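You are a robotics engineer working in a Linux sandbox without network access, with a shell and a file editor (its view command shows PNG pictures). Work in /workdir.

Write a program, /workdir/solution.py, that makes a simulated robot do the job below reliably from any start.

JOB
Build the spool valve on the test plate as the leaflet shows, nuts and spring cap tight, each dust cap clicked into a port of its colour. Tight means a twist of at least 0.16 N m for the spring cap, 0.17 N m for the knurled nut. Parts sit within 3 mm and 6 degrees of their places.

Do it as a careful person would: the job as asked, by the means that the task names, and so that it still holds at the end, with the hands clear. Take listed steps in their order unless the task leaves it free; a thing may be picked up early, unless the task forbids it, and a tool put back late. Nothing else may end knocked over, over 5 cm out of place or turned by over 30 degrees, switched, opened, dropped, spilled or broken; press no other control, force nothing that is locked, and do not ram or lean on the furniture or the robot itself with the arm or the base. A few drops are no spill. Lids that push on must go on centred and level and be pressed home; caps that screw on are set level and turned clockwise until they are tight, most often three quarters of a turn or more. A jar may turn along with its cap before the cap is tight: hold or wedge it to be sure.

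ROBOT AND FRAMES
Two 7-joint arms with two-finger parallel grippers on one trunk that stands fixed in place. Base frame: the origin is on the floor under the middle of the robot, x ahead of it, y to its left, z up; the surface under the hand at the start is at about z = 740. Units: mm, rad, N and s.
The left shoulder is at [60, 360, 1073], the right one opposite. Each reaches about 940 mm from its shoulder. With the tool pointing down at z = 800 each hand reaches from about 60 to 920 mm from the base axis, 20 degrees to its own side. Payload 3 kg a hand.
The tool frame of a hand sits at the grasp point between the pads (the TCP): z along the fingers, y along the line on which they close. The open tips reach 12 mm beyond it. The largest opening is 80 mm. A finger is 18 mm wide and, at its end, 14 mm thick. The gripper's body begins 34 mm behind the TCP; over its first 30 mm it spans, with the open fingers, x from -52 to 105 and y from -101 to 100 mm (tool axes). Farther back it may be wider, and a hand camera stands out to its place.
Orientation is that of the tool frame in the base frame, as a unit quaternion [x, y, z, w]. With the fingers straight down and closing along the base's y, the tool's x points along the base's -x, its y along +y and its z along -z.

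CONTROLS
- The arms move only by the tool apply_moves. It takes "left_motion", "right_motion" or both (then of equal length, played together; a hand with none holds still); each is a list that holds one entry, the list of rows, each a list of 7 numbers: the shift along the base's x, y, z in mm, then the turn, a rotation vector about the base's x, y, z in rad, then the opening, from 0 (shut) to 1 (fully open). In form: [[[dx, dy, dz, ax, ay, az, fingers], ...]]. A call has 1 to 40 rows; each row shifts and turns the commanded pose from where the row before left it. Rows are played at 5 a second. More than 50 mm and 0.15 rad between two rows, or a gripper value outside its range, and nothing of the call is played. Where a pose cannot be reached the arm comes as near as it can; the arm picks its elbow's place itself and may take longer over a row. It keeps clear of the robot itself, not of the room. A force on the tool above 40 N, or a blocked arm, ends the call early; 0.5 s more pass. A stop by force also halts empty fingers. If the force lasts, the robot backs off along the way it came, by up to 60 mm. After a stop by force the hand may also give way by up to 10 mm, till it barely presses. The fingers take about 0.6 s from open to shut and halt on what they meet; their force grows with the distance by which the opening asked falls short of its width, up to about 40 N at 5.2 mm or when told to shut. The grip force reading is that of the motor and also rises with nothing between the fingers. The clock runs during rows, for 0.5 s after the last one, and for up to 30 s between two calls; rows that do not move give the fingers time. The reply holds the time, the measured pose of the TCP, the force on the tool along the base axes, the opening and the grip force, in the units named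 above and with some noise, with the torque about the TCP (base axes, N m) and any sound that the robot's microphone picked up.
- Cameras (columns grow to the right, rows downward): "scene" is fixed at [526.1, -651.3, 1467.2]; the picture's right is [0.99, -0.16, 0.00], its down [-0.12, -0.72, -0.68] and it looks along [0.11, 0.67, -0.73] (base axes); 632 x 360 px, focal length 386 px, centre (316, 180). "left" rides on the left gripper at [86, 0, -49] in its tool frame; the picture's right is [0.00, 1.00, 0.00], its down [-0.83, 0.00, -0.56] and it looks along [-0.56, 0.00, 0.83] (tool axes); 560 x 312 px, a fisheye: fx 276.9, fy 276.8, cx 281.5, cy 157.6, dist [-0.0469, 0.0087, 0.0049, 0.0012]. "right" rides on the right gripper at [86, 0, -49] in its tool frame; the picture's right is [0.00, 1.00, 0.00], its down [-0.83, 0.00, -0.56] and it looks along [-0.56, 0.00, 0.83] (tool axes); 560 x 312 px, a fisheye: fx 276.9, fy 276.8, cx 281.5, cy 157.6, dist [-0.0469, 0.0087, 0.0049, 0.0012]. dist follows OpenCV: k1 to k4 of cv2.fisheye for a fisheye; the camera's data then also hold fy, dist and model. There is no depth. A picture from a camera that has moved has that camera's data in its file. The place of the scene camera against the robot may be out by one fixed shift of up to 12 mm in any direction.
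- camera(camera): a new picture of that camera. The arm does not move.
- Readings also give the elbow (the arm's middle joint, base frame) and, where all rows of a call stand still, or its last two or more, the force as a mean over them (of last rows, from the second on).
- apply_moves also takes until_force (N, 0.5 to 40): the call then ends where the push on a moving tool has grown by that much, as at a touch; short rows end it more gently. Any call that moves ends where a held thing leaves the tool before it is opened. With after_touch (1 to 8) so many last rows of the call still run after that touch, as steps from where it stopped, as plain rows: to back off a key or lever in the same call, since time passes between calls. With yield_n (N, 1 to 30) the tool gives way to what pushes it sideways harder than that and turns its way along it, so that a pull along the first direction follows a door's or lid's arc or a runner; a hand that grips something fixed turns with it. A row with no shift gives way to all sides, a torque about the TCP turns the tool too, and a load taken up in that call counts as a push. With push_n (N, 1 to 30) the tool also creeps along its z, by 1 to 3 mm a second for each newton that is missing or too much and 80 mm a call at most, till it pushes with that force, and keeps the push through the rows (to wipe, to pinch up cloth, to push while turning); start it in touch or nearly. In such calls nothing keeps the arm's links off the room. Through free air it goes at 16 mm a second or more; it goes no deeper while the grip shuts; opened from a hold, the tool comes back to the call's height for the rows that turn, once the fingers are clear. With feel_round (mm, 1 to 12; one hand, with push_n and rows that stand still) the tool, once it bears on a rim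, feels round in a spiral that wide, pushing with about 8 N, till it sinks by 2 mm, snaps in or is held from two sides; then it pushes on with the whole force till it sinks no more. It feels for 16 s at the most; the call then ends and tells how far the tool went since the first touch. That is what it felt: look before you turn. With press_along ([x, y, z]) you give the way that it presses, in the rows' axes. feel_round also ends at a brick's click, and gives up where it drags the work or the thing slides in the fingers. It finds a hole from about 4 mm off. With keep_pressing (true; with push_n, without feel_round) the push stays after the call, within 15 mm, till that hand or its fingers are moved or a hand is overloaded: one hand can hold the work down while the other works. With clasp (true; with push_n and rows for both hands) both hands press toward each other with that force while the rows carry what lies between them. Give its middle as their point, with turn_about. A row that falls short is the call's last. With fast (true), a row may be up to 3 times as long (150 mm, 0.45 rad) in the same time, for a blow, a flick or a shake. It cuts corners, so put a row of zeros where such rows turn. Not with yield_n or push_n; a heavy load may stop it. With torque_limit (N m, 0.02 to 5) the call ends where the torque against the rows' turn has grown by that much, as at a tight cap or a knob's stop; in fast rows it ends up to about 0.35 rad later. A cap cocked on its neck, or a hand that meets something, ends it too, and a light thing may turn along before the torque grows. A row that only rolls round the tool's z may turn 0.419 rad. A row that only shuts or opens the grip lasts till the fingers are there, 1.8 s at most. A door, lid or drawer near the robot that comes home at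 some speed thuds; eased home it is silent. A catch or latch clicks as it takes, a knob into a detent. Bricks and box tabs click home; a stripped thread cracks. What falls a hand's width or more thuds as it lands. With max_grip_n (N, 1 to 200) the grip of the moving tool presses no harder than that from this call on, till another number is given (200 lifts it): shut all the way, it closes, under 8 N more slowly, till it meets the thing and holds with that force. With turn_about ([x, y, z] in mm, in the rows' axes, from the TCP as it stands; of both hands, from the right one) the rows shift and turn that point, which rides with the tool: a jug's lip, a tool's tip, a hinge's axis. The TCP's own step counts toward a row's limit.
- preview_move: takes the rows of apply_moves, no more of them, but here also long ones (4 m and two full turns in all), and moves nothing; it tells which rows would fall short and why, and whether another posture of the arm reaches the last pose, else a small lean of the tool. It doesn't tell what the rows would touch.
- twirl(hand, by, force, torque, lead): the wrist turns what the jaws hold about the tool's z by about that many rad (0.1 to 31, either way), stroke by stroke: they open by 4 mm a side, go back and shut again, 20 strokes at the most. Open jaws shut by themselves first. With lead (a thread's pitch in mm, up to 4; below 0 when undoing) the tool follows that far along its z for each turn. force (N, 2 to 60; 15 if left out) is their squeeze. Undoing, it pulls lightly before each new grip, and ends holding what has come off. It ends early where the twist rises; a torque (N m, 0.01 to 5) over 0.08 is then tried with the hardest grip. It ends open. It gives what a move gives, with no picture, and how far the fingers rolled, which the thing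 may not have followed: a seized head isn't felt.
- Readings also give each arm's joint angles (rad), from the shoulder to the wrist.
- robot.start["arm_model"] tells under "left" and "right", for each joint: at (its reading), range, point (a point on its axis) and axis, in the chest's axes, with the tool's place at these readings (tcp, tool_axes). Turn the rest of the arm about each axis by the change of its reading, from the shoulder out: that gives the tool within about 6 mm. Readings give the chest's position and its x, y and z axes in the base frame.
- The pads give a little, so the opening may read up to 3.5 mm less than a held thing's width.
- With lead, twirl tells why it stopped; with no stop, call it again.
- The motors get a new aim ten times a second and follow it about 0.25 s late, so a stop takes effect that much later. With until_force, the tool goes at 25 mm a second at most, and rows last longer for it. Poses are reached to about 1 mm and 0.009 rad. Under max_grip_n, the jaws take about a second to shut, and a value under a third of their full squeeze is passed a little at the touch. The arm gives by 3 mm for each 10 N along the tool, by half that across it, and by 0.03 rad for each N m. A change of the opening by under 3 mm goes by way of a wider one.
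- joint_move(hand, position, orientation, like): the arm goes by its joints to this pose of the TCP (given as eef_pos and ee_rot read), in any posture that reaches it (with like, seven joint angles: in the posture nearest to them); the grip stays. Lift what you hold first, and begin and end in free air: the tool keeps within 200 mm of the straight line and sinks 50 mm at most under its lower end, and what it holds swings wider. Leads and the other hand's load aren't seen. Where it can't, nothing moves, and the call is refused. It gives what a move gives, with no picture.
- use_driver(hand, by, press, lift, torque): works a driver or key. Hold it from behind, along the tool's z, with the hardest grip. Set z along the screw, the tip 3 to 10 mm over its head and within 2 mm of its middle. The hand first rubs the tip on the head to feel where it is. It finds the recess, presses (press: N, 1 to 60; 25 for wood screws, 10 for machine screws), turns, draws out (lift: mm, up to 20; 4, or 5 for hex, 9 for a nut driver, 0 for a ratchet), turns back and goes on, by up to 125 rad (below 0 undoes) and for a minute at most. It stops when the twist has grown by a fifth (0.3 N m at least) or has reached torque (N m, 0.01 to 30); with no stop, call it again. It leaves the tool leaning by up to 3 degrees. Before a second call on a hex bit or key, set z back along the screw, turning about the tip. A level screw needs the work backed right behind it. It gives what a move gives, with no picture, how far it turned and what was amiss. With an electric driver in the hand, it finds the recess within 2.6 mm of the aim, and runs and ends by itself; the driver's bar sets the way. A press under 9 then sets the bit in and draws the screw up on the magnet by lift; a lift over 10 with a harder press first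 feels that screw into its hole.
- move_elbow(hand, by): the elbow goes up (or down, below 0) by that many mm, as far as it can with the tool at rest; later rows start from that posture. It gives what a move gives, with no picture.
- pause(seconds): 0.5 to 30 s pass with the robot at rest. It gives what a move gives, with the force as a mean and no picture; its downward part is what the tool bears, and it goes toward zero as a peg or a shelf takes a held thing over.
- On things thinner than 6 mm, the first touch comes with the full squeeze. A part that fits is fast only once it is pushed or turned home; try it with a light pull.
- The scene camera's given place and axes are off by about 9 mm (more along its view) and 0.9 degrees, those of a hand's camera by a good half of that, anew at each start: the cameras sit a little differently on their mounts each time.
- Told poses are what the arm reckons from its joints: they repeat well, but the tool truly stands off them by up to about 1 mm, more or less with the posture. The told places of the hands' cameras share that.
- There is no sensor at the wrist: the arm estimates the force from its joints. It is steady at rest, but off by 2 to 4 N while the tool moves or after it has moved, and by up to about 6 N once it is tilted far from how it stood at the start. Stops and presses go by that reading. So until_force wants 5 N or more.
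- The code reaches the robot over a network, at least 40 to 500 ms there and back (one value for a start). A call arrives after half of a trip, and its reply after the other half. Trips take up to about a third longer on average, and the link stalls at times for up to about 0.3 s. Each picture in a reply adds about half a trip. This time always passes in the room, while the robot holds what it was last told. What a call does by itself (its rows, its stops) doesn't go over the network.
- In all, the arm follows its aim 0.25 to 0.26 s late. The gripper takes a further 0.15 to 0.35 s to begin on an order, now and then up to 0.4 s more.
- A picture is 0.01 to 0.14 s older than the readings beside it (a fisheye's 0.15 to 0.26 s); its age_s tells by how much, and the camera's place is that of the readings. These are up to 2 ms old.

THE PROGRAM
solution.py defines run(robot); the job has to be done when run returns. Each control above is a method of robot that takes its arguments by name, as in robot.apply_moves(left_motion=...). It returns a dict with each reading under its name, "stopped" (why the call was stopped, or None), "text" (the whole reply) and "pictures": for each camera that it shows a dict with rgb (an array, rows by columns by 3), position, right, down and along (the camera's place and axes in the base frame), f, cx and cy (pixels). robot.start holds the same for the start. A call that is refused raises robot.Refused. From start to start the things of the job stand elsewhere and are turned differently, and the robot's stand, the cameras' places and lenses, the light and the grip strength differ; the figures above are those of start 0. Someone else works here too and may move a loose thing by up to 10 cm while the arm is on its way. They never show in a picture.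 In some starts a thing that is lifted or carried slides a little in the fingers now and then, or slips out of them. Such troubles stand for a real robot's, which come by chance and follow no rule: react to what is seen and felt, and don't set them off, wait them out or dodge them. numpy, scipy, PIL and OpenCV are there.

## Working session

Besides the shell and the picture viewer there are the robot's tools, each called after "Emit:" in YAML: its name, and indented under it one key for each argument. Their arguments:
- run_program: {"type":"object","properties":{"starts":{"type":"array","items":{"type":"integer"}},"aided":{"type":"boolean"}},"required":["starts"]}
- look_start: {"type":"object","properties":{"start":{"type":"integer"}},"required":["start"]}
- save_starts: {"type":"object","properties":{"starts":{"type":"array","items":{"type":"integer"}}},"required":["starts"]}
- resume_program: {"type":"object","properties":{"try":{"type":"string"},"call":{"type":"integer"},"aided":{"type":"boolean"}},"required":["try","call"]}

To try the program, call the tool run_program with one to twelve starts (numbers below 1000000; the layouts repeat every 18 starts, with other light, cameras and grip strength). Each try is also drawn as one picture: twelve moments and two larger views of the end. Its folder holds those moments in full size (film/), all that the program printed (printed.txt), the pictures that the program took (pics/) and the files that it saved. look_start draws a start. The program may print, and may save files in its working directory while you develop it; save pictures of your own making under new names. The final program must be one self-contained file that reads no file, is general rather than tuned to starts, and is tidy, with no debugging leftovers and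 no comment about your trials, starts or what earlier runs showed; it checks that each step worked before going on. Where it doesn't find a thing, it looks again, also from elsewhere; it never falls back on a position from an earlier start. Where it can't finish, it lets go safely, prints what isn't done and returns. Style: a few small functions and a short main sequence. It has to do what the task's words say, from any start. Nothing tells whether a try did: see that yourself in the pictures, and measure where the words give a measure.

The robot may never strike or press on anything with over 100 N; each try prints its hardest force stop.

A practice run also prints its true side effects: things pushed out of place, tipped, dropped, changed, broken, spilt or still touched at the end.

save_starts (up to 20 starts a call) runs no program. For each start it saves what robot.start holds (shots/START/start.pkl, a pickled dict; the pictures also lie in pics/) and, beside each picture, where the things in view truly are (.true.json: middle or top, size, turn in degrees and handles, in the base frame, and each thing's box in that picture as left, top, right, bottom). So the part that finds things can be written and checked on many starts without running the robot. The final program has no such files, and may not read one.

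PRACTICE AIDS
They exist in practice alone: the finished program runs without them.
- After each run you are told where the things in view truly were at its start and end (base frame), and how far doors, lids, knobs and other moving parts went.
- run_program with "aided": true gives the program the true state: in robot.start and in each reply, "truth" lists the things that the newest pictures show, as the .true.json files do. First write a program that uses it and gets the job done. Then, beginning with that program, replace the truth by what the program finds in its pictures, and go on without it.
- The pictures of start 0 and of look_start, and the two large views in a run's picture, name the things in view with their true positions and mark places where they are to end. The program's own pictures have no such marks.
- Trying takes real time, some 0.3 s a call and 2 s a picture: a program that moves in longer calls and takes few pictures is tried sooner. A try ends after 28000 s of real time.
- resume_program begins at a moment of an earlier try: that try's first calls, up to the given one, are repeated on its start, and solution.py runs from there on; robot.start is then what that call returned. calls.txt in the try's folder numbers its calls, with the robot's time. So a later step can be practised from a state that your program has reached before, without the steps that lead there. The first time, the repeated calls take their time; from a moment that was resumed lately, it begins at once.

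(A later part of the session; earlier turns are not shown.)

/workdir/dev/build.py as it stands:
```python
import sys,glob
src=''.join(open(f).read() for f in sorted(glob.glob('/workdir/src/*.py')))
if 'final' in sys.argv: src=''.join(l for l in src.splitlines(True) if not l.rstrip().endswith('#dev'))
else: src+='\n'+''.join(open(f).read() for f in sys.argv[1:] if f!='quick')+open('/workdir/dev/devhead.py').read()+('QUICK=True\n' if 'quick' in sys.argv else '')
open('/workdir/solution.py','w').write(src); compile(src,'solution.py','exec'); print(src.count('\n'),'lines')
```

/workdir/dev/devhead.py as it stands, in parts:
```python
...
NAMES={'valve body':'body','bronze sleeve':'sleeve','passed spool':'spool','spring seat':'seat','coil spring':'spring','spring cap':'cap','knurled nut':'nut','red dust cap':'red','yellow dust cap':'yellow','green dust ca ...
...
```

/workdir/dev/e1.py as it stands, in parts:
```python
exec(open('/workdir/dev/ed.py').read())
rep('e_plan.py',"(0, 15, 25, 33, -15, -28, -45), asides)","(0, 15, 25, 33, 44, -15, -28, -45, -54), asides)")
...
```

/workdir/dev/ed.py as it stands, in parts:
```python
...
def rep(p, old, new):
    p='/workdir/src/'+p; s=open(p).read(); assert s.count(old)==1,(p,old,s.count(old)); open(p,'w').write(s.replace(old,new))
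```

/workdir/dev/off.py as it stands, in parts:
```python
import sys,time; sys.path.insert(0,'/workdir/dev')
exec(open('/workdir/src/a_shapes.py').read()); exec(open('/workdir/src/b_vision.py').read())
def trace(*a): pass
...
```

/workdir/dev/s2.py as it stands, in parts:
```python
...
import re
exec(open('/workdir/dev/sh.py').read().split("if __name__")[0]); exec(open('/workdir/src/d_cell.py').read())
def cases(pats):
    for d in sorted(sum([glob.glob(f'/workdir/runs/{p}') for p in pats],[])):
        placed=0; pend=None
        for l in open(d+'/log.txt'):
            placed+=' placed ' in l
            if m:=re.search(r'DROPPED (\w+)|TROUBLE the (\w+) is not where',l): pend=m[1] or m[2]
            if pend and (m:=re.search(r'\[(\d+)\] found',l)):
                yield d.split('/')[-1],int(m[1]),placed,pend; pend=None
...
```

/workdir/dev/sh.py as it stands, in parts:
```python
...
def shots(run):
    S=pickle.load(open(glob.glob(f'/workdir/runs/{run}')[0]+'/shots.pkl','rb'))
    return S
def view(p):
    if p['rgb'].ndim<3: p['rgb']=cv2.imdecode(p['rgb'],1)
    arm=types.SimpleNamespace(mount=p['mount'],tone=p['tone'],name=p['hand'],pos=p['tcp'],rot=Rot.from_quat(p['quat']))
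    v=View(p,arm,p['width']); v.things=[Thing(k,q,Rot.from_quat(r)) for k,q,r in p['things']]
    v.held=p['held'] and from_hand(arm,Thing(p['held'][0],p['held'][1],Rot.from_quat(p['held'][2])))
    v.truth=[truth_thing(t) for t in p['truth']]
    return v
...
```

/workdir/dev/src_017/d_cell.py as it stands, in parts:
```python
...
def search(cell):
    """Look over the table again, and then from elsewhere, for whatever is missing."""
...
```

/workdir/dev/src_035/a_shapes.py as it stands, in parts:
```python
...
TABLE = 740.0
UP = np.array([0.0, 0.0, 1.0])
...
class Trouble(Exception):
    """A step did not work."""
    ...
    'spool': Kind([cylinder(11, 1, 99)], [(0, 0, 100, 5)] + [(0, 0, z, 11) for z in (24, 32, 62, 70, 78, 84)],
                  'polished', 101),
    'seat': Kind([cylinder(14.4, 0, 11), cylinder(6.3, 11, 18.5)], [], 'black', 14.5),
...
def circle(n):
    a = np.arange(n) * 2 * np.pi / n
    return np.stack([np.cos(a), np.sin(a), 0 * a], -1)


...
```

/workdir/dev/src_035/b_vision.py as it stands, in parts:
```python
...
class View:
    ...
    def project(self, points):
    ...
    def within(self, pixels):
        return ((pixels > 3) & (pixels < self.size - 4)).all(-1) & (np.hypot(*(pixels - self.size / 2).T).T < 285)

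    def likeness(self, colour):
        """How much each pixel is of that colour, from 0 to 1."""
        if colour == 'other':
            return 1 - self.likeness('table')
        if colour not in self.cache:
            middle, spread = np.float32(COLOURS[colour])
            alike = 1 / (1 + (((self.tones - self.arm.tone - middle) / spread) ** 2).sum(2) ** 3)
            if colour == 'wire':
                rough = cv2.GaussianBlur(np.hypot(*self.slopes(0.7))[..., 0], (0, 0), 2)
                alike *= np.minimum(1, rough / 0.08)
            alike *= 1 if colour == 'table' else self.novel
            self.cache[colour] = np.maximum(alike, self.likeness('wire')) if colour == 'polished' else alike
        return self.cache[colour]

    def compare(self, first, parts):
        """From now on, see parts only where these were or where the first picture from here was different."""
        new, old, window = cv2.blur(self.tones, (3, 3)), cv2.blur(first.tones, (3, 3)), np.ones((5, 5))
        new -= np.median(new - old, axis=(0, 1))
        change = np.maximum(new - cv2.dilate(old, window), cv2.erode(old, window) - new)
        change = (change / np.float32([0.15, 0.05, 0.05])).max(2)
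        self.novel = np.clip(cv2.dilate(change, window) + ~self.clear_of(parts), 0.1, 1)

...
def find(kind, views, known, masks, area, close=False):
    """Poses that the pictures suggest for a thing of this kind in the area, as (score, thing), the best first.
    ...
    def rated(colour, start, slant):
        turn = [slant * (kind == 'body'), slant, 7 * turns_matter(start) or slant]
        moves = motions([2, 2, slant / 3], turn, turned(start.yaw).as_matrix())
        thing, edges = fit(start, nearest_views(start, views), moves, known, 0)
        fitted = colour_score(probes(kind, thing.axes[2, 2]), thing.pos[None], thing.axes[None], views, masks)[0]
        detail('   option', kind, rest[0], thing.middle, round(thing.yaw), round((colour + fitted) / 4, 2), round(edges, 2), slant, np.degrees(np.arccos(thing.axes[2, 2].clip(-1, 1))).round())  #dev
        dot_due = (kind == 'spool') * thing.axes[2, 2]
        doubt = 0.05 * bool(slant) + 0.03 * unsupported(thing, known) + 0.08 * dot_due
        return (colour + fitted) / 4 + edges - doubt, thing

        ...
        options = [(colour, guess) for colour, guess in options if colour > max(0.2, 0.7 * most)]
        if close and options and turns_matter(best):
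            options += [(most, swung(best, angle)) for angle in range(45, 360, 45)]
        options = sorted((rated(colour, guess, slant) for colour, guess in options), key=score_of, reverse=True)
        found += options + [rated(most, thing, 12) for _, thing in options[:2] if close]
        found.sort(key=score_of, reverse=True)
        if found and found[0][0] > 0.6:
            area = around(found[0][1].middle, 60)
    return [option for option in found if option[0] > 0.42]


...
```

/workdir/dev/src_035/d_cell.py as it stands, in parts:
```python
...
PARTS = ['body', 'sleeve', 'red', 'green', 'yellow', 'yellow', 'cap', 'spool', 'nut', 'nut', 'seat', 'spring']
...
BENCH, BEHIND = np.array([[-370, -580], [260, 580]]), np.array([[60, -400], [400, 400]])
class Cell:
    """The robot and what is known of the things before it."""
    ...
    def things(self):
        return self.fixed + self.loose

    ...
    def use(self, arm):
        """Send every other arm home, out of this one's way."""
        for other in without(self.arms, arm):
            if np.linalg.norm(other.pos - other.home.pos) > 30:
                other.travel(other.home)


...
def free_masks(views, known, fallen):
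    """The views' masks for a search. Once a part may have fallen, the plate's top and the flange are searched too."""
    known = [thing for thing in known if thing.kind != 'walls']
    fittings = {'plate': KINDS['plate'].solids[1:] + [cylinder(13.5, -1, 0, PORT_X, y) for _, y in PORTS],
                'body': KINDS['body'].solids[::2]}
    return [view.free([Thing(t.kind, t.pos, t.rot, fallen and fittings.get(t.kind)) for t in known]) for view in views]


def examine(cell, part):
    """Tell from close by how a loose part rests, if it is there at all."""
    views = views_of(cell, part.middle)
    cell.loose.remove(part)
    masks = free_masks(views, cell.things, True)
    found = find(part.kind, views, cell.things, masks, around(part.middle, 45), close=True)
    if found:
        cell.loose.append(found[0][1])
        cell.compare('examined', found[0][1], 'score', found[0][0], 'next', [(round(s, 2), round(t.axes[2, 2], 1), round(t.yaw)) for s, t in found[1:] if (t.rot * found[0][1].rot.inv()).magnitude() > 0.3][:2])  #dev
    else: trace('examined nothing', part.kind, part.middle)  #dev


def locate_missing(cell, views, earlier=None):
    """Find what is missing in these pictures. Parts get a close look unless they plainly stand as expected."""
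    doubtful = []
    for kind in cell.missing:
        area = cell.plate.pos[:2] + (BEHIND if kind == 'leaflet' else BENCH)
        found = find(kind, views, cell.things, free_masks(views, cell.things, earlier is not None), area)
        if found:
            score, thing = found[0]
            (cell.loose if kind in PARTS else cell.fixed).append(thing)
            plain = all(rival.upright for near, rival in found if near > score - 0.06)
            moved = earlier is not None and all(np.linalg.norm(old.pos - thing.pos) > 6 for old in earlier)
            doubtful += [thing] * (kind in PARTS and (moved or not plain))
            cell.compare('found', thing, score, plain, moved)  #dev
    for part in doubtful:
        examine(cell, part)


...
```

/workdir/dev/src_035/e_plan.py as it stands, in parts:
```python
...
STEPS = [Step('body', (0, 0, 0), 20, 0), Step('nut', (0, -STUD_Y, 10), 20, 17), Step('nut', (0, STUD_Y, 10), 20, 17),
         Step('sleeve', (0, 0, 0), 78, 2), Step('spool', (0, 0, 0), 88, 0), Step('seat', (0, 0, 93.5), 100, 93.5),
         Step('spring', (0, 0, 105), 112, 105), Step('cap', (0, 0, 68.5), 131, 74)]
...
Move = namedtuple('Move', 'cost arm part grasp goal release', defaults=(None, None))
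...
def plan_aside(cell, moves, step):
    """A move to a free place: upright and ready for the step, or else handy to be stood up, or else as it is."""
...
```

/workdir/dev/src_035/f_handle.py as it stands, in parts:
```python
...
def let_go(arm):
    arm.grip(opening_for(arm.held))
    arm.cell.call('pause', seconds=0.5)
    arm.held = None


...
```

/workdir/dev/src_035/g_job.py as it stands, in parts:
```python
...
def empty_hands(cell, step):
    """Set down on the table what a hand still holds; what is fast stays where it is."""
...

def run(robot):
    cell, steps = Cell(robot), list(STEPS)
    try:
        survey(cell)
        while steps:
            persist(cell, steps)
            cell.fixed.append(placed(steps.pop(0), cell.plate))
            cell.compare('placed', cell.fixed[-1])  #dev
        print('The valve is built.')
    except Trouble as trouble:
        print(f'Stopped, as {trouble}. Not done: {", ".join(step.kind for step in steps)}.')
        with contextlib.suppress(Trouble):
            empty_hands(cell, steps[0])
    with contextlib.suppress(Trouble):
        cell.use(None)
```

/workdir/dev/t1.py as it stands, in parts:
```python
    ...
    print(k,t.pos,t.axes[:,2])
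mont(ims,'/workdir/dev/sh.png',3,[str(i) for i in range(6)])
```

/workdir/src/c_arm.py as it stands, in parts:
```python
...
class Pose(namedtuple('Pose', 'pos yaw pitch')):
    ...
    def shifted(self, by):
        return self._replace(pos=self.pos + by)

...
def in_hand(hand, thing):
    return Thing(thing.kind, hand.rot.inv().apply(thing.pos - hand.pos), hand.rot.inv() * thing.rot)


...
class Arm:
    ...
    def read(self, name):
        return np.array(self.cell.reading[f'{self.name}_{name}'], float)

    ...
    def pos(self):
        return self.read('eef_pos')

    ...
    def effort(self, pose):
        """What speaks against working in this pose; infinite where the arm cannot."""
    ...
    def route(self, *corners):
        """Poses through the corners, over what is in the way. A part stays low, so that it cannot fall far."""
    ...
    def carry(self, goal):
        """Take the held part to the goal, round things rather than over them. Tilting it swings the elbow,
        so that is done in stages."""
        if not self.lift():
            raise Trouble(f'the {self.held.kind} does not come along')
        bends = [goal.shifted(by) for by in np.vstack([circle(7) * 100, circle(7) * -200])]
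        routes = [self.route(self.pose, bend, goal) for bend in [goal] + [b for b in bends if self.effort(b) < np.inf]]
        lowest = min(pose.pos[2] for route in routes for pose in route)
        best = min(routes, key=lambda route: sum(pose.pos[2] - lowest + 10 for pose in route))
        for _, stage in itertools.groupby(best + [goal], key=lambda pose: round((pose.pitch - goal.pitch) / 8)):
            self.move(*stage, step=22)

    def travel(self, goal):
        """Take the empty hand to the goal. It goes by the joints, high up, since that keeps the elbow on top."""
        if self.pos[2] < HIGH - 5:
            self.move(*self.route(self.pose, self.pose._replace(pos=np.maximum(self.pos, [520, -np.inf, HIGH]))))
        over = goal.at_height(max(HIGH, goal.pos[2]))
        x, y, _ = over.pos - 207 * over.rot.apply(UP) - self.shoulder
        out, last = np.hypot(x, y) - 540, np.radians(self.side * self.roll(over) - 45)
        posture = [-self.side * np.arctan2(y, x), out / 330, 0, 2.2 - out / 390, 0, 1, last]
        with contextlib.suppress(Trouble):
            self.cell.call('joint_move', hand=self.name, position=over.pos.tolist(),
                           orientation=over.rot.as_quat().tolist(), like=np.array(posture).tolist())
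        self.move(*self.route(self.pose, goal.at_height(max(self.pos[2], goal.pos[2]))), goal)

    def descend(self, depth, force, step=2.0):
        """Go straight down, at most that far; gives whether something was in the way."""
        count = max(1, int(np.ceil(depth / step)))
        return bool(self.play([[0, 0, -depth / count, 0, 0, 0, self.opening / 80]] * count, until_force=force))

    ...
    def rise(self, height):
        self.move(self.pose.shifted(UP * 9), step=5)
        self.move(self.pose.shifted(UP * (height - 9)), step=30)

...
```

```bash
cd /workdir; cat > dev/tmp.py <<'EOF'
exec(open('/workdir/dev/ed.py').read())
rep('b_vision.py', """            return 1 - self.likeness('table')
""", """            return 1 - np.maximum(self.likeness('table'), self.likeness('slate'))
""")
rep('b_vision.py', "alike *= 1 if colour == 'table' else self.novel", "alike *= 1 if colour in ('table', 'slate') else self.novel")
rep('d_cell.py', '''    """Find what is missing in these pictures. Parts get a close look unless they plainly stand as expected."""
    doubtful = []
    for kind in cell.missing:
        area''', '''    """Find what is missing in these pictures, the clear cases first, lest one part be taken for another.
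    Parts get a close look unless they plainly stand as expected."""
    doubtful, wanted = [], [(kind, 0.6) for kind in cell.missing]
    for kind, needed in wanted:
        area''')
rep('d_cell.py', """        if found:
            score, thing = found[0]
""", """        if found and found[0][0] < needed and kind in PARTS:
            wanted.append((kind, 0))
        elif found:
            score, thing = found[0]
""")
EOF
python3 dev/tmp.py; OMP_NUM_THREADS=1 timeout 570 python3 dev/s2.py '037*' > dev/s2_new.txt 2>&1; cat dev/s2_new.txt | cut -c1-220; grep -h "examined spool" runs/02[2-9]*/log.txt runs/03*/log.txt | grep -v start130 | sed 's/.*examined spool//; s/np.float64//g' | cut -c1-170 | head -40
```

```text
24
start129 48 sleeve: MISSING sleeve [[651.0, 21.0, 809.0]]; 21s
start129 75 spool: ok 0.77 e1 [603.  79. 814.] tilt 0; 18s
start129 97 seat: GHOST seat [659.  80. 774.] 0.45 true [651.0, 21.0, 868.0]; 19s
start130 46 sleeve: MISSING sleeve [[701.0, -30.0, 809.0]]; 22s
start130 77 spool: ok 0.51 e5 [857. -79. 751.] tilt 90; 26s
start130 125 spool: GHOST spool [863. -76. 790.] 0.52 true [861.0, -82.0, 751.0]; 33s
start130 170 spool: MISSING spool [[888.0, -96.0, 751.0]]; 24s
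start130 195 spool: MISSING spool [[888.0, -96.0, 751.0]]; 31s
start130 220 spool: MISSING spool [[888.0, -96.0, 751.0]]; 23s
start133 64 sleeve: ok 0.76 e2 [887. 152. 754.] tilt 90; 27s
start133 98 spool: ok 0.47 e8 [538. 159. 751.] tilt 90; 31s
start133 124 seat: ok 0.80 e4 [ 590. -128.  749.] tilt 138; 17s
start133 155 spring: ok 0.61 e1 [ 655. -100.  778.] tilt 0; 12s
start140 35 body: ok 0.82 e1 [764. -16. 762.] tilt 90; 40s
start141 36 body: ok 0.86 e2 [749. -79. 804.] tilt 0; 38s
start141 64 sleeve: ok 0.83 e2 [611.  52. 784.] tilt 0; 25s
start141 85 spool: ok 0.53 e7 [493.  79. 751.] tilt 90; 25s
start141 120 seat: MISSING seat [[751.0, -80.0, 868.0]]; 16s
start143 45 sleeve: ok 0.83 e2 [587. -47. 809.] tilt 0; 22s
start143 66 spool: ok 0.44 e5 [741. -27. 751.] tilt 90; 41s
start143 155 seat: GHOST seat [656. -18. 775.] 0.43 true [651.0, -80.0, 868.0]; 19s
start143 174 seat: GHOST seat [658. -20. 775.] 0.43 true [651.0, -80.0, 868.0]; 19s
start143 210 seat: GHOST seat [656. -20. 775.] 0.44 true [651.0, -80.0, 868.0]; 23s
start143 245 cap: MISSING cap [[650.0, -80.0, 874.0]]; 15s
24 cases 12 bad
 [606.35  74.76 765.4 ] yaw 48.2 tilt 0.0 err [-0.65  0.76 -0.1 ] tilt 0 yaw -137.0 score 0.75 next [((0.72), (1.0), 155), ((0.7), (1.0), 155)]
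 [483.37 228.04 740.  ] yaw 82.5 tilt 0.0 err [-0.63  0.04 -0.5 ] tilt 0 yaw -60.0 score 0.82 next [((0.8), (1.0), -151), ((0.79), (1.0), 127)]
 [791.05  64.34 751.  ] yaw -115.4 tilt 90.0 err [-1.17  0.62  0.  ] tilt 90 yaw -25.0 score 0.61 next [((0.53), (0.0), 65), ((0.49), (0.0), 65)]
 [501.95 145.46 751.  ] yaw -160.6 tilt 90.0 err [-0.73 -0.01  0.  ] tilt 90 yaw -71.0 score 0.57 next []
 [ 410.43 -100.82  740.  ] yaw 37.7 tilt 0.0 err [-0.57  0.18 -0.5 ] tilt 0 yaw 38.0 score 0.83 next [((0.81), (1.0), -58), ((0.8), (1.0), -89)]
 [686.55  61.7  781.12] yaw 89.9 tilt 107.9 err [ 0.09 -1.21  0.94] tilt 107 yaw 143.0 score 0.56 next [((0.47), (0.3), -99), ((0.47), (0.3), -92)]
 [467.83 -64.52 751.  ] yaw 135.3 tilt 90.0 err [ 1.66 -0.68  0.  ] tilt 90 yaw -135.0 score 0.57 next [((0.48), (0.0), -45), ((0.48), (0.0), -45)]
 [431.84 -29.09 740.  ] yaw -134.7 tilt 0.0 err [ 0.84 -0.09 -0.5 ] tilt 0 yaw -83.0 score 0.86 next [((0.84), (1.0), 57), ((0.83), (1.0), -88)]
 [628.59 -16.17 782.86] yaw -172.7 tilt 108.8 err [ 0.05  1.39 -0.09] tilt 109 yaw -76.0 score 0.56 next [((0.55), (-0.3), 180), ((0.55), (-0.3), 180)]
 [ 435.45 -172.81  751.  ] yaw 135.1 tilt 90.0 err [0.36 0.1  0.  ] tilt 90 yaw -135.0 score 0.60 next [((0.5), (0.0), -45), ((0.5), (0.0), -45)]
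 [ 400.36 -137.94  740.  ] yaw 98.6 tilt 0.0 err [-0.64  1.06 -0.5 ] tilt 0 yaw -173.0 score 0.88 next [((0.86), (1.0), 39), ((0.65), (1.0), 152)]
 [601.4  228.58 775.3 ] yaw 24.9 tilt 89.8 err [-0.71 -0.55 -0.49] tilt 90 yaw 116.0 score 0.58 next [((0.52), (0.0), -155), ((0.52), (0.0), -155)]
 [496.38 233.5  751.  ] yaw -134.5 tilt 90.0 err [0.69 0.19 0.  ] tilt 90 yaw -45.0 score 0.63 next [((0.51), (0.0), 45), ((0.51), (0.0), 45)]
 [461.78 197.79 740.  ] yaw 104.8 tilt 0.0 err [-0.22 -0.21 -0.5 ] tilt 0 yaw 66.0 score 0.86 next [((0.86), (1.0), 32), ((0.86), (1.0), -152)]
 [451.45 215.46 740.  ] yaw -63.2 tilt 0.0 err [ 0.45 -0.54 -0.5 ] tilt 0 yaw 71.0 score 0.85 next [((0.85), (1.0), -21), ((0.85), (1.0), -107)]
 [642.43  67.97 839.  ] yaw -61.6 tilt 180.0 err [-109.57  146.97  -25.5 ] tilt 0 yaw -99.0 score 0.43 next []
 [741.68 147.07 740.  ] yaw 165.4 tilt 0.0 err [-0.32 -0.93 -0.5 ] tilt 0 yaw -132.0 score 0.84 next [((0.83), (1.0), 73), ((0.82), (1.0), 36)]
 [724.23 124.86 740.  ] yaw -31.5 tilt 0.0 err [-0.77 -1.14 -0.5 ] tilt 0 yaw -130.0 score 0.82 next [((0.81), (1.0), -56), ((0.81), (1.0), -2)]
 [633.13 198.79 751.  ] yaw 15.9 tilt 90.0 err [-1.27  0.35  0.  ] tilt 90 yaw -74.0 score 0.59 next [((0.52), (0.0), -164), ((0.52), (0.0), -164)]
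 [410.62 102.94 740.  ] yaw -122.0 tilt 0.0 err [-0.38  0.94 -0.5 ] tilt 0 yaw 34.0 score 0.87 next [((0.86), (1.0), 151), ((0.85), (1.0), -174)]
 [689.82 135.04 740.  ] yaw -101.3 tilt 0.0 err [-1.18  0.04 -0.5 ] tilt 0 yaw -105.0 score 0.85 next [((0.84), (1.0), -15), ((0.83), (1.0), -82)]
 [489.17 310.01 740.  ] yaw -92.4 tilt 0.0 err [ 2.17  0.01 -0.5 ] tilt 0 yaw -115.0 score 0.83 next [((0.81), (1.0), 102), ((0.79), (1.0), 26)]
 [514.21 287.75 751.  ] yaw -128.7 tilt 90.0 err [0.26 0.12 0.  ] tilt 90 yaw 141.0 score 0.66 next [((0.55), (0.0), 51), ((0.55), (0.0), 51)]
 [438.9   16.57 740.  ] yaw -85.2 tilt 0.0 err [-0.1  -0.43 -0.5 ] tilt 0 yaw -157.0 score 0.88 next [((0.86), (1.0), 96), ((0.85), (1.0), 133)]
 [441.28  74.46 751.  ] yaw -89.7 tilt 90.0 err [1.58 0.97 0.  ] tilt 90 yaw -180.0 score 0.56 next [((0.49), (0.0), 90), ((0.49), (0.0), 90)]
 [441.99  28.64 740.  ] yaw -125.5 tilt 0.0 err [ 0.99 -0.36 -0.5 ] tilt 0 yaw -174.0 score 0.89 next [((0.87), (1.0), -74), ((0.86), (1.0), -54)]
 [690.28 135.09 839.  ] yaw -7.9 tilt 180.0 err [-0.72  0.09 -0.5 ] tilt 0 yaw -105.0 score 0.50 next []
 [689.91 135.28 740.  ] yaw 168.5 tilt 0.0 err [-1.09  0.28 -0.5 ] tilt 0 yaw -105.0 score 0.84 next [((0.82), (1.0), -24), ((0.81), (1.0), 141)]
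 [704.61  87.6  740.  ] yaw 111.3 tilt 0.0 err [-1.39  0.6  -0.5 ] tilt 0 yaw -102.0 score 0.84 next [((0.81), (1.0), 47), ((0.79), (1.0), 46)]
 [446.47 275.21 740.  ] yaw -7.1 tilt 0.0 err [ 1.47  0.21 -0.5 ] tilt 0 yaw -114.0 score 0.85 next [((0.81), (1.0), -144), ((0.62), (-1.0), 93)]
 [603.88  79.01 764.87] yaw -57.6 tilt 0.0 err [ 0.88  0.01 -0.63] tilt 0 yaw -75.0 score 0.71 next [((0.71), (1.0), 0), ((0.7), (1.0), 120)]
 [568.48  21.55 839.  ] yaw -85.3 tilt 180.0 err [-292.52  103.55   38.5 ] tilt 90 yaw -20.0 score 0.42 next []
 [859.56 -97.6  839.  ] yaw -171.8 tilt 180.0 err [ -1.44 -15.6   38.5 ] tilt 90 yaw -20.0 score 0.49 next [((0.48), (-1.0), -92), ((0.47), (-1.0), 35)]
 [ 845.22 -128.83  751.  ] yaw 69.9 tilt 90.0 err [ 1.2  -0.33  0.  ] tilt 90 yaw -20.0 score 0.55 next [((0.5), (-1.0), -155), ((0.48), (-1.0), 124)]
 [609.27   0.88 830.15] yaw 169.6 tilt 151.7 err [-302.15   98.42   35.57] tilt 90 yaw -59.0 score 0.45 next [((0.44), (-1.0), -27), ((0.44), (-0.9), 4)]
 [575.81   3.78 839.  ] yaw -92.5 tilt 180.0 err [-312.19   99.78   38.5 ] tilt 90 yaw -59.0 score 0.43 next [((0.43), (-1.0), 2)]
 [575.77   3.49 839.  ] yaw -19.4 tilt 180.0 err [-312.23   99.49   38.5 ] tilt 90 yaw -59.0 score 0.47 next [((0.44), (-1.0), 77), ((0.43), (-0.9), 10)]
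 [576.03   4.   839.  ] yaw -143.7 tilt 180.0 err [-311.97  100.     38.5 ] tilt 90 yaw -59.0 score 0.43 next [((0.43), (-1.0), 76)]
 [587.32   8.61 839.  ] yaw 107.2 tilt 180.0 err [-300.68  104.61   38.5 ] tilt 90 yaw -59.0 score 0.46 next [((0.45), (-1.0), 67), ((0.45), (-1.0), 17)]
 [581.65  11.7  839.  ] yaw 65.4 tilt 180.0 err [-306.35  107.7    38.5 ] tilt 90 yaw -59.0 score 0.45 next [((0.43), (-1.0), 142)]
```

```bash
cd /workdir; cat > dev/s3.py <<'EOF'
exec(open('/workdir/dev/s2.py').read().split("def cases")[0])
ims=[];L=[]
for run,n in (('037_start143',66),('037_start130',170),('037_start133',98),('037_start141',85)):
    S=shots(run); V=[view(p) for p in S[n-9:n+1]]; F=[view(p) for p in S[:10]]
    q=[t for p in S[n-9:n+1] for t in p['truth'] if NAMES[t['name']]=='spool'][-1]; c=np.array(q['centre'])
    th=V[-1].things
    for v,f in zip(V,F): v.compare(f,[t for t in th if t.kind in PARTS])
    row=[];row2=[]
    for v in sorted([v for v in V if v.within(v.project(c))],key=lambda v:np.linalg.norm(v.eye-c))[:4]:
        px=v.project(c); cut=lambda im:cv2.resize(cv2.getRectSubPix(im,(100,100),tuple(map(float,px))),None,fx=2,fy=2)[::-1,::-1]
        row+= [cut(v.picture['rgb']), cut(np.uint8(np.dstack([v.likeness('polished')]*3)*255))]
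    row+=[row[0]*0]*(8-len(row)); ims.append(np.hstack(row))
cv2.imwrite('/workdir/dev/sh.png',np.vstack(ims)[...,::-1])
EOF
OMP_NUM_THREADS=1 python3 dev/s3.py
```

```text
(no output)
```

View /workdir/dev/sh.png

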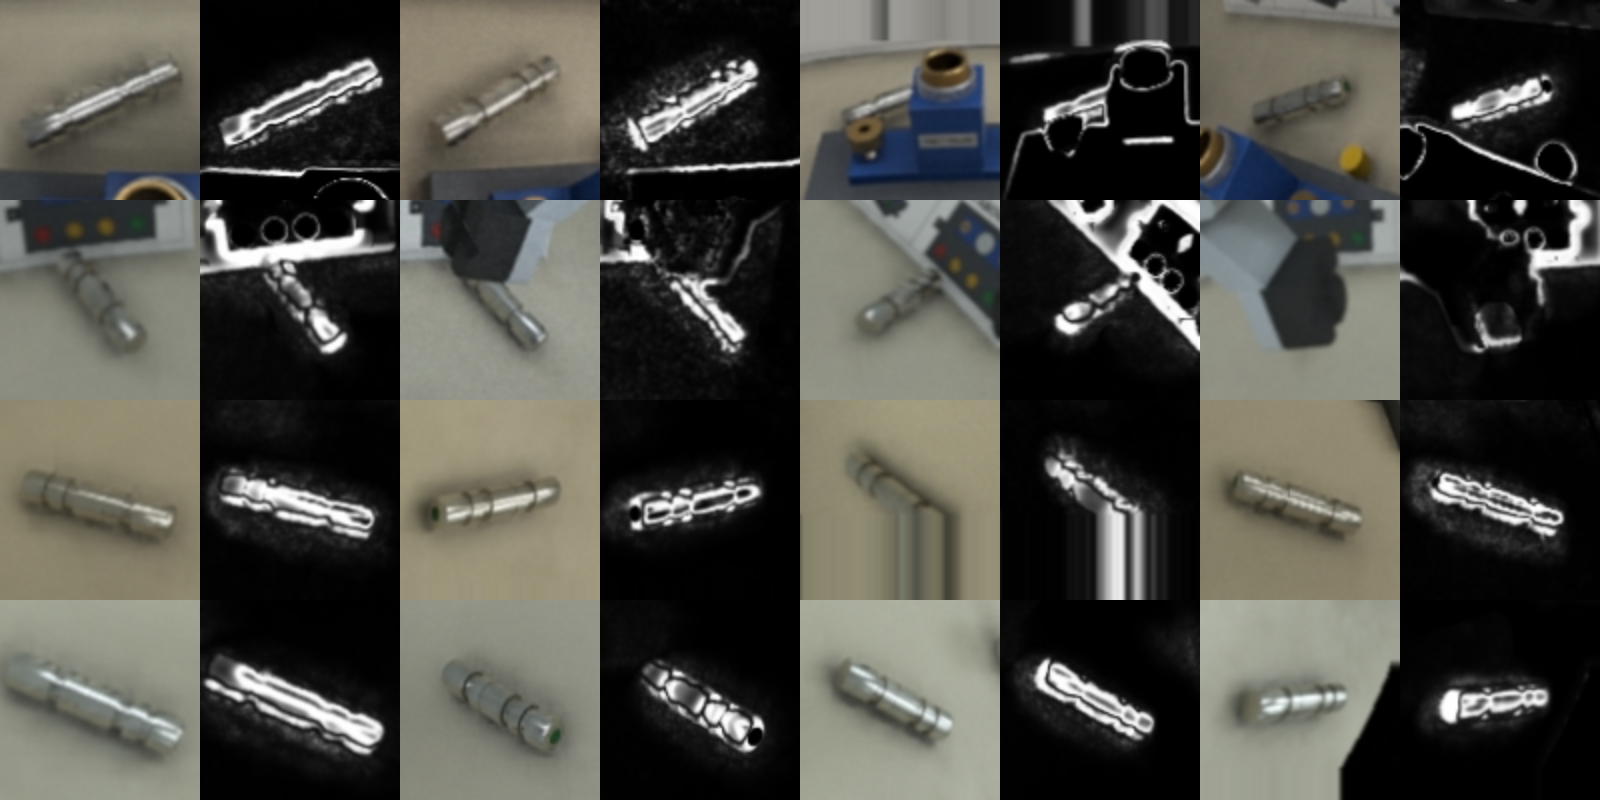

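```bash
cd /workdir; cat > dev/tmp.py <<'EOF'
exec(open('/workdir/dev/ed.py').read())
rep('b_vision.py', "dot_due = (kind == 'spool') * thing.axes[2, 2]", "dot_due = (kind == 'spool') * np.sign(thing.axes[2, 2] - 0.5)")
EOF
python3 dev/tmp.py; cat > dev/s4.py <<'EOF'
exec(open('/workdir/dev/s2.py').read().split("def job")[0])
def job(c):
    global trace
    run,n,placed,kind=c; S=shots(run); V=[view(p) for p in S[n-9:n+1]]; F=[view(p) for p in S[:10]]; t0=time.time()
    if any(np.linalg.norm(a.picture['tcp']-b.picture['tcp'])>9 for a,b in zip(V,F)): return f'{c} skipped'
    th=V[-1].things; earlier=th[4+placed:]
    for v,f in zip(V,F): v.compare(f,earlier)
    known=[t for t in th if t.kind!='spool' or placed>4]
    Fd=find('spool',V,known,free_masks(V,known,True),th[0].pos[:2]+BENCH)
    q=[t for p in S[n-9:n+1] for t in p['truth'] if NAMES[t['name']]=='spool'][-1:]
    return f'{run} {n} {kind} placed {placed} true {[(t["centre"],t["tilt"]) for t in q]} '+' '.join(f'{s:.2f} {t.middle.round()} {t.axes[2,2]:.1f};' for s,t in Fd[:3])
from multiprocessing import Pool
C=[c for c in cases(sys.argv[1:]) if c[3]=='spool' or c[2]>4]; print(len(C),flush=True)
with Pool(2) as P:
    for o in P.imap(job,C): print(o,flush=True)
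EOF
OMP_NUM_THREADS=1 timeout 570 python3 dev/s4.py '037*' '023*' '034*' 2>&1 | cut -c1-230
```

```text
42
023_start18 108 cap placed 7 true [([652.0, -30.0, 815.0], 0)] 
023_start19 92 spool placed 4 true [([607.0, 74.0, 815.0], 0)] 0.75 [606.  75. 815.] 1.0; 0.74 [606.  75. 815.] 1.0; 0.66 [606.  74. 815.] -1.0;
023_start19 127 cap placed 7 true [([651.0, 20.0, 815.0], 0)] 
023_start21 75 spool placed 4 true [([771.0, 19.0, 751.0], 90)] 0.54 [765.  22. 751.] 0.0; 0.45 [762.  26. 756.] -0.2; 0.42 [752. -16. 790.] -1.0;
023_start21 111 seat placed 5 true [([651.0, 19.0, 815.0], 0)] 
023_start21 136 cap placed 7 true [([651.0, 21.0, 815.0], 0)] 0.45 [600. -81. 777.] 0.0;
023_start22 193 spool placed 4 true [([688.0, 110.0, 765.0], 107)] 0.63 [688. 109. 766.] -0.3; 0.53 [695.  48. 784.] 0.2; 0.47 [659.  48. 776.] 0.0;
023_start22 228 seat placed 5 true [([701.0, -30.0, 815.0], 0)] 
023_start22 271 yellow placed 9 true [([701.0, -30.0, 815.0], 0)] 
023_start25 73 spool placed 4 true [([582.0, -23.0, 767.0], 109)] 0.60 [580. -22. 766.] 0.3; 0.54 [606. -15. 776.] 0.0; 0.51 [622. -41. 776.] 0.0;
023_start25 105 seat placed 5 true [([700.0, -79.0, 815.0], 0)] 
023_start25 136 cap placed 7 true [([700.0, -79.0, 815.0], 0)] 
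023_start25 191 yellow placed 9 true [] 
023_start26 53 spool placed 4 true [([647.0, 250.0, 776.0], 90)] 0.74 [646. 250. 776.] 0.0; 0.60 [648. 251. 776.] 0.0; 0.49 [613. 237. 815.] -1.0;
023_start26 87 spool placed 4 true [([451.0, 216.0, 790.0], 0)] 0.85 [452. 215. 790.] 1.0; 0.85 [452. 215. 790.] 1.0; 0.83 [452. 215. 790.] 1.0;
023_start29 86 cap placed 7 true [([650.0, -30.0, 815.0], 0)] 
023_start33 69 spool placed 4 true [([752.0, -79.0, 815.0], 0)] 
023_start33 103 seat placed 5 true [([751.0, -80.0, 815.0], 0)] 
023_start33 128 cap placed 7 true [([751.0, -80.0, 815.0], 0)] 
023_start34 77 spool placed 4 true [([742.0, 148.0, 790.0], 0)] 0.84 [742. 147. 790.] 1.0; 0.82 [742. 147. 790.] 1.0; 0.71 [742. 147. 790.] -1.0;
023_start34 115 seat placed 5 true [([701.0, -30.0, 815.0], 0)] 
023_start34 145 cap placed 7 true [([701.0, -30.0, 815.0], 0)] 0.46 [ 470. -610.  751.] 0.0; 0.43 [ 483. -581.  790.] -1.0;
023_start35 90 spool placed 4 true [([682.0, 212.0, 751.0], 90)] 0.54 [679. 217. 751.] 0.0; 0.51 [682. 217. 751.] 0.0; 0.50 [682. 217. 751.] 0.0;
034_start124 97 green placed 11 true [([701.0, -29.0, 815.0], 0)] 0.59 [477. -99. 751.] 0.0; 0.54 [483. -61. 790.] -1.0; 0.49 [481. -36. 751.] 0.0;
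034_start125 89 yellow placed 9 true [([651.0, -80.0, 815.0], 0)] 
037_start129 75 spool placed 4 true [([603.0, 79.0, 815.0], 0)] 0.78 [603.  79. 814.] 1.0; 0.78 [603.  79. 814.] 1.0; 0.64 [603.  80. 814.] -1.0;
037_start129 97 seat placed 5 true [([651.0, 21.0, 815.0], 0)] 
037_start130 77 spool placed 4 true [([861.0, -82.0, 751.0], 90)] 0.59 [857. -79. 751.] 0.0; 0.58 [857. -79. 751.] 0.0; 0.47 [861. -83. 790.] -1.0;
037_start130 125 spool placed 4 true [([861.0, -82.0, 751.0], 90)] 0.58 [858. -79. 751.] 0.0; 0.56 [858. -79. 751.] 0.0; 0.52 [862. -76. 790.] -1.0;
037_start130 170 spool placed 4 true [([888.0, -96.0, 751.0], 90)] 0.51 [576.   9. 790.] -1.0; 0.46 [585.  40. 751.] 0.0;
037_start130 195 spool placed 4 true [([888.0, -96.0, 751.0], 90)] 0.51 [576.   2. 790.] -1.0; 0.51 [577.   2. 790.] -1.0; 0.45 [585.  40. 751.] 0.0;
037_start130 220 spool placed 4 true [([888.0, -96.0, 751.0], 90)] 0.50 [576.   8. 790.] -1.0;
037_start133 98 spool placed 4 true [([545.0, 155.0, 751.0], 90)] 0.54 [538. 159. 751.] 0.0; 0.52 [538. 160. 751.] 0.0;
037_start133 124 seat placed 5 true [([702.0, -81.0, 815.0], 0)] 
037_start133 155 spring placed 6 true [([702.0, -81.0, 815.0], 0)] 
037_start141 85 spool placed 4 true [([498.0, 74.0, 751.0], 90)] 0.61 [493.  79. 751.] 0.0; 0.58 [493.  79. 751.] 0.0; 0.45 [494.  78. 746.] -0.0;
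037_start141 120 seat placed 5 true [([751.0, -80.0, 815.0], 0)] 
037_start143 66 spool placed 4 true [([737.0, -30.0, 751.0], 90)] 0.55 [741. -26. 751.] 0.0; 0.51 [726. -29. 751.] 0.0; 0.46 [729. -32. 759.] 0.2;
037_start143 155 seat placed 5 true [([651.0, -80.0, 815.0], 0)] 
037_start143 174 seat placed 5 true [([651.0, -80.0, 815.0], 0)] 
037_start143 210 seat placed 5 true [([651.0, -80.0, 815.0], 0)] 
037_start143 245 cap placed 7 true [([651.0, -80.0, 815.0], 0)] 
```

```bash
cd /workdir; python3 - <<'EOF'
import glob,re,numpy as np,collections
A=collections.defaultdict(list)
for f in sorted(glob.glob('/workdir/runs/0[23]*/log.txt')):
    if int(f.split('/')[3][:3])<23: continue
    for l in open(f):
        m=re.search(r'examined (\w+) \[.*?err \[(.*?)\].*score (\S+)',l)
        if m: A[m[1],np.linalg.norm(np.array(m[2].split(),float))<10].append(float(m[3]))
for k in sorted(A): print(k,len(A[k]),sorted(A[k])[:8] if k[1] else sorted(A[k])[-8:])
EOF
grep -h "examined seat\|examined nothing" runs/037_start143/log.txt | cut -c1-150
```

```text
('body', np.True_) 15 [0.74, 0.77, 0.82, 0.82, 0.84, 0.84, 0.84, 0.85]
('cap', np.False_) 1 [0.49]
('cap', np.True_) 8 [0.47, 0.53, 0.55, 0.55, 0.6, 0.61, 0.62, 0.63]
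('green', np.True_) 8 [0.8, 0.98, 0.98, 0.99, 1.0, 1.04, 1.05, 1.06]
('nut', np.False_) 1 [0.87]
('nut', np.True_) 33 [0.83, 0.83, 0.83, 0.84, 0.84, 0.85, 0.87, 0.87]
('red', np.True_) 21 [0.92, 0.93, 0.93, 0.93, 0.93, 0.94, 0.94, 0.94]
('seat', np.False_) 3 [0.45, 0.46, 0.46]
('seat', np.True_) 12 [0.69, 0.82, 0.86, 0.91, 0.92, 0.95, 0.96, 0.96]
('sleeve', np.True_) 13 [0.66, 0.7, 0.71, 0.74, 0.76, 0.81, 0.83, 0.83]
('spool', np.False_) 9 [0.43, 0.43, 0.43, 0.45, 0.45, 0.46, 0.47, 0.49]
('spool', np.True_) 39 [0.5, 0.53, 0.54, 0.54, 0.55, 0.56, 0.56, 0.56]
('spring', np.False_) 10 [0.47, 0.47, 0.49, 0.49, 0.5, 0.52, 0.53, 0.55]
('spring', np.True_) 6 [0.62, 0.69, 0.7, 0.7, 0.71, 0.75]
('yellow', np.True_) 23 [0.93, 0.94, 0.97, 0.97, 0.97, 0.98, 0.99, 1.0]
614s/770/162 #367 examined nothing spool [579.38 214.32 789.5 ]
740s/898/195 #432 examined nothing spool [579.39 214.3  789.5 ]
1477s/1595/380 #819 [158] examined seat [692.36 -60.65 783.13] yaw -151.2 tilt 137.0 err [ 35.83  16.32 -91.64] tilt 0 yaw 125.0 score 0.45 next []
1605s/1709/400 #895 [177] examined seat [672.24 -97.27 860.63] yaw 107.3 tilt 137.0 err [ 19.36 -11.24 -14.14] tilt 0 yaw 125.0 score 0.46 next [(np.f
1726s/1821/421 #970 [194] examined seat [692.15 -89.09 783.13] yaw -165.8 tilt 137.0 err [ 35.04 -10.64 -91.64] tilt 0 yaw 119.0 score 0.46 next []
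1861s/1925/442 #1046 examined nothing seat [ 679.52 -114.41  779.76]
```

```bash
cd /workdir; cat > dev/tmp.py <<'EOF'
exec(open('/workdir/dev/ed.py').read())
rep('b_vision.py', "    return [option for option in found if option[0] > 0.42]", "    return [option for option in found if option[0] > (0.5 if close and kind != 'cap' else 0.42)]")
rep('c_arm.py', """        bends = [goal.shifted(by) for by in np.vstack([circle(7) * 100, circle(7) * -200])]
        routes = [self.route(self.pose, bend, goal) for bend in [goal] + [b for b in bends if self.effort(b) < np.inf]]
""", """        bends, routes = [goal.shifted(by) for by in np.vstack([circle(7) * 100, circle(7) * -200])], []
        for bend in [goal] + [bend for bend in bends if self.effort(bend) < np.inf]:
            with contextlib.suppress(Trouble):
                routes.append(self.route(self.pose, bend, goal))
        if not routes:
            self.unreached.append(goal)
            raise Trouble(f'there is no free way for the {self.held.kind}')
""")
rep('g_job.py', """def run(robot):
""", """def withdraw(cell, steps):
    \"\"\"Take the hands home. What one still holds is first set down: on a free place, or else straight below.\"\"\"
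    with contextlib.suppress(Trouble):
        if steps:
            empty_hands(cell, steps[0])
    with contextlib.suppress(Trouble):
        for arm in cell.arms:
            if arm.held:
                arm.descend(arm.pos[2] - TABLE, 6)
                let_go(arm)
                arm.rise(70)
        cell.use(None)


def run(robot):
""")
rep('g_job.py', """        with contextlib.suppress(Trouble):
            empty_hands(cell, steps[0])
    with contextlib.suppress(Trouble):
        cell.use(None)""", """    withdraw(cell, steps)""")
EOF
python3 dev/tmp.py; tail -36 src/g_job.py; awk 'length>120' src/*.py | grep -v '#dev$'; cat > dev/t7.py <<'EOF'
exec(open('/workdir/dev/sh.py').read().split("if __name__")[0])
for f in ('d_cell','e_plan'): exec(open(f'/workdir/src/{f}.py').read())
S=shots('037_start140'); p=S[43]; v=view(p)
cell=Cell(types.SimpleNamespace(start={})); cell.fixed=v.things[:4]; cell.loose=v.things[4:]; arm=cell.arms[0]
cell.reading={'left_eef_pos':p['tcp'],'left_ee_rot':p['quat'],'left_grip_width':p['width']}; arm.opening=0; arm.held=in_hand(arm,v.held)
m=plan_aside(cell,[Move(0,arm,v.held,arm.pose)],STEPS[0]); print(m.release,m.goal.pos)
arm.lift=lambda:True; arm.move=lambda *g,step:print([(q.pos.round().tolist(),round(q.yaw),round(q.pitch)) for q in g])
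arm.carry(m.release.shifted(UP*9))
EOF
OMP_NUM_THREADS=1 python3 dev/t7.py
```

```text
                    return
                make_room(cell, steps)
            return assemble(cell, steps[0])
        except Trouble as trouble:
            print(f'Mishap: {trouble}.')
            trace('TROUBLE', trouble)  #dev
            for arm in cell.arms: arm.look()  #dev
    raise Trouble(f'the {steps[0].kind} could not be put in')


def withdraw(cell, steps):
    """Take the hands home. What one still holds is first set down: on a free place, or else straight below."""
    with contextlib.suppress(Trouble):
        if steps:
            empty_hands(cell, steps[0])
    with contextlib.suppress(Trouble):
        for arm in cell.arms:
            if arm.held:
                arm.descend(arm.pos[2] - TABLE, 6)
                let_go(arm)
                arm.rise(70)
        cell.use(None)


def run(robot):
    cell, steps = Cell(robot), list(STEPS)
    try:
        survey(cell)
        while steps:
            persist(cell, steps)
            cell.fixed.append(placed(steps.pop(0), cell.plate))
            cell.compare('placed', cell.fixed[-1])  #dev
        print('The valve is built.')
    except Trouble as trouble:
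        print(f'Stopped, as {trouble}. Not done: {", ".join(step.kind for step in steps)}.')
    withdraw(cell, steps)
Pose(pos=array([423.68, 292.65, 765.62]), yaw=np.float64(-134.78873675390147), pitch=np.float64(0.47039997910974307)) [437.53 307.64 762.  ]
[([746.0, -13.0, 775.0], -4, 0), ([742.0, -3.0, 775.0], -7, 0), ([738.0, 8.0, 801.0], -11, 0), ([734.0, 18.0, 814.0], -14, 0), ([731.0, 28.0, 814.0], -18, 0), ([727.0, 39.0, 814.0], -21, 0), ([723.0, 49.0, 814.0], -25, 0), ([719.0, 59.0, 814.0], -28, 0), ([716.0, 70.0, 814.0], -31, 0), ([712.0, 80.0, 814.0], -35, 0), ([708.0, 90.0, 814.0], -38, 0), ([705.0, 101.0, 775.0], -42, 0), ([701.0, 111.0, 775.0], -45, 0), ([697.0, 121.0, 775.0], -49, 0), ([693.0, 132.0, 775.0], -52, 0), ([690.0, 142.0, 775.0], -56, 0), ([686.0, 152.0, 801.0], -59, 0), ([682.0, 163.0, 827.0], -62, 0), ([678.0, 173.0, 827.0], -66, 0), ([675.0, 183.0, 827.0], -69, 0), ([671.0, 194.0, 827.0], -73, 0), ([667.0, 204.0, 827.0], -76, 0), ([664.0, 214.0, 827.0], -80, 0), ([660.0, 225.0, 801.0], -83, 0), ([656.0, 235.0, 801.0], -87, 0), ([652.0, 245.0, 801.0], -90, 0), ([649.0, 256.0, 801.0], -93, 0), ([645.0, 266.0, 788.0], -97, 0), ([641.0, 276.0, 775.0], -100, 0), ([637.0, 286.0, 775.0], -104, 0), ([634.0, 297.0, 775.0], -107, 0), ([630.0, 307.0, 775.0], -111, 0), ([626.0, 317.0, 775.0], -114, 0), ([623.0, 328.0, 775.0], -118, 0), ([619.0, 338.0, 775.0], -121, 0), ([615.0, 348.0, 775.0], -124, 0), ([611.0, 359.0, 775.0], -128, 0), ([608.0, 369.0, 775.0], -131, 0), ([604.0, 379.0, 775.0], -135, 0), ([589.0, 372.0, 775.0], -135, 0), ([574.0, 365.0, 775.0], -135, 0), ([559.0, 358.0, 775.0], -135, 0), ([544.0, 350.0, 775.0], -135, 0), ([529.0, 343.0, 775.0], -135, 0), ([514.0, 336.0, 775.0], -135, 0), ([499.0, 329.0, 775.0], -135, 0), ([484.0, 322.0, 775.0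], -135, 0), ([469.0, 314.0, 775.0], -135, 0), ([454.0, 307.0, 775.0], -135, 0), ([439.0, 300.0, 775.0], -135, 0), ([424.0, 293.0, 775.0], -135, 0), ([424.0, 293.0, 775.0], -135, 0)]
```

```bash
cd /workdir; sed 's/^CHANCE = .*/CHANCE = dict(body=0.5, nut=0.2, sleeve=0.7, spool=1, seat=0.5, spring=0.8, cap=0.6, red=0.2, yellow=0.15, green=0.2)/' dev/x3.py > dev/x6.py; python3 dev/build.py quick dev/x6.py
```

```text
1620 lines
```

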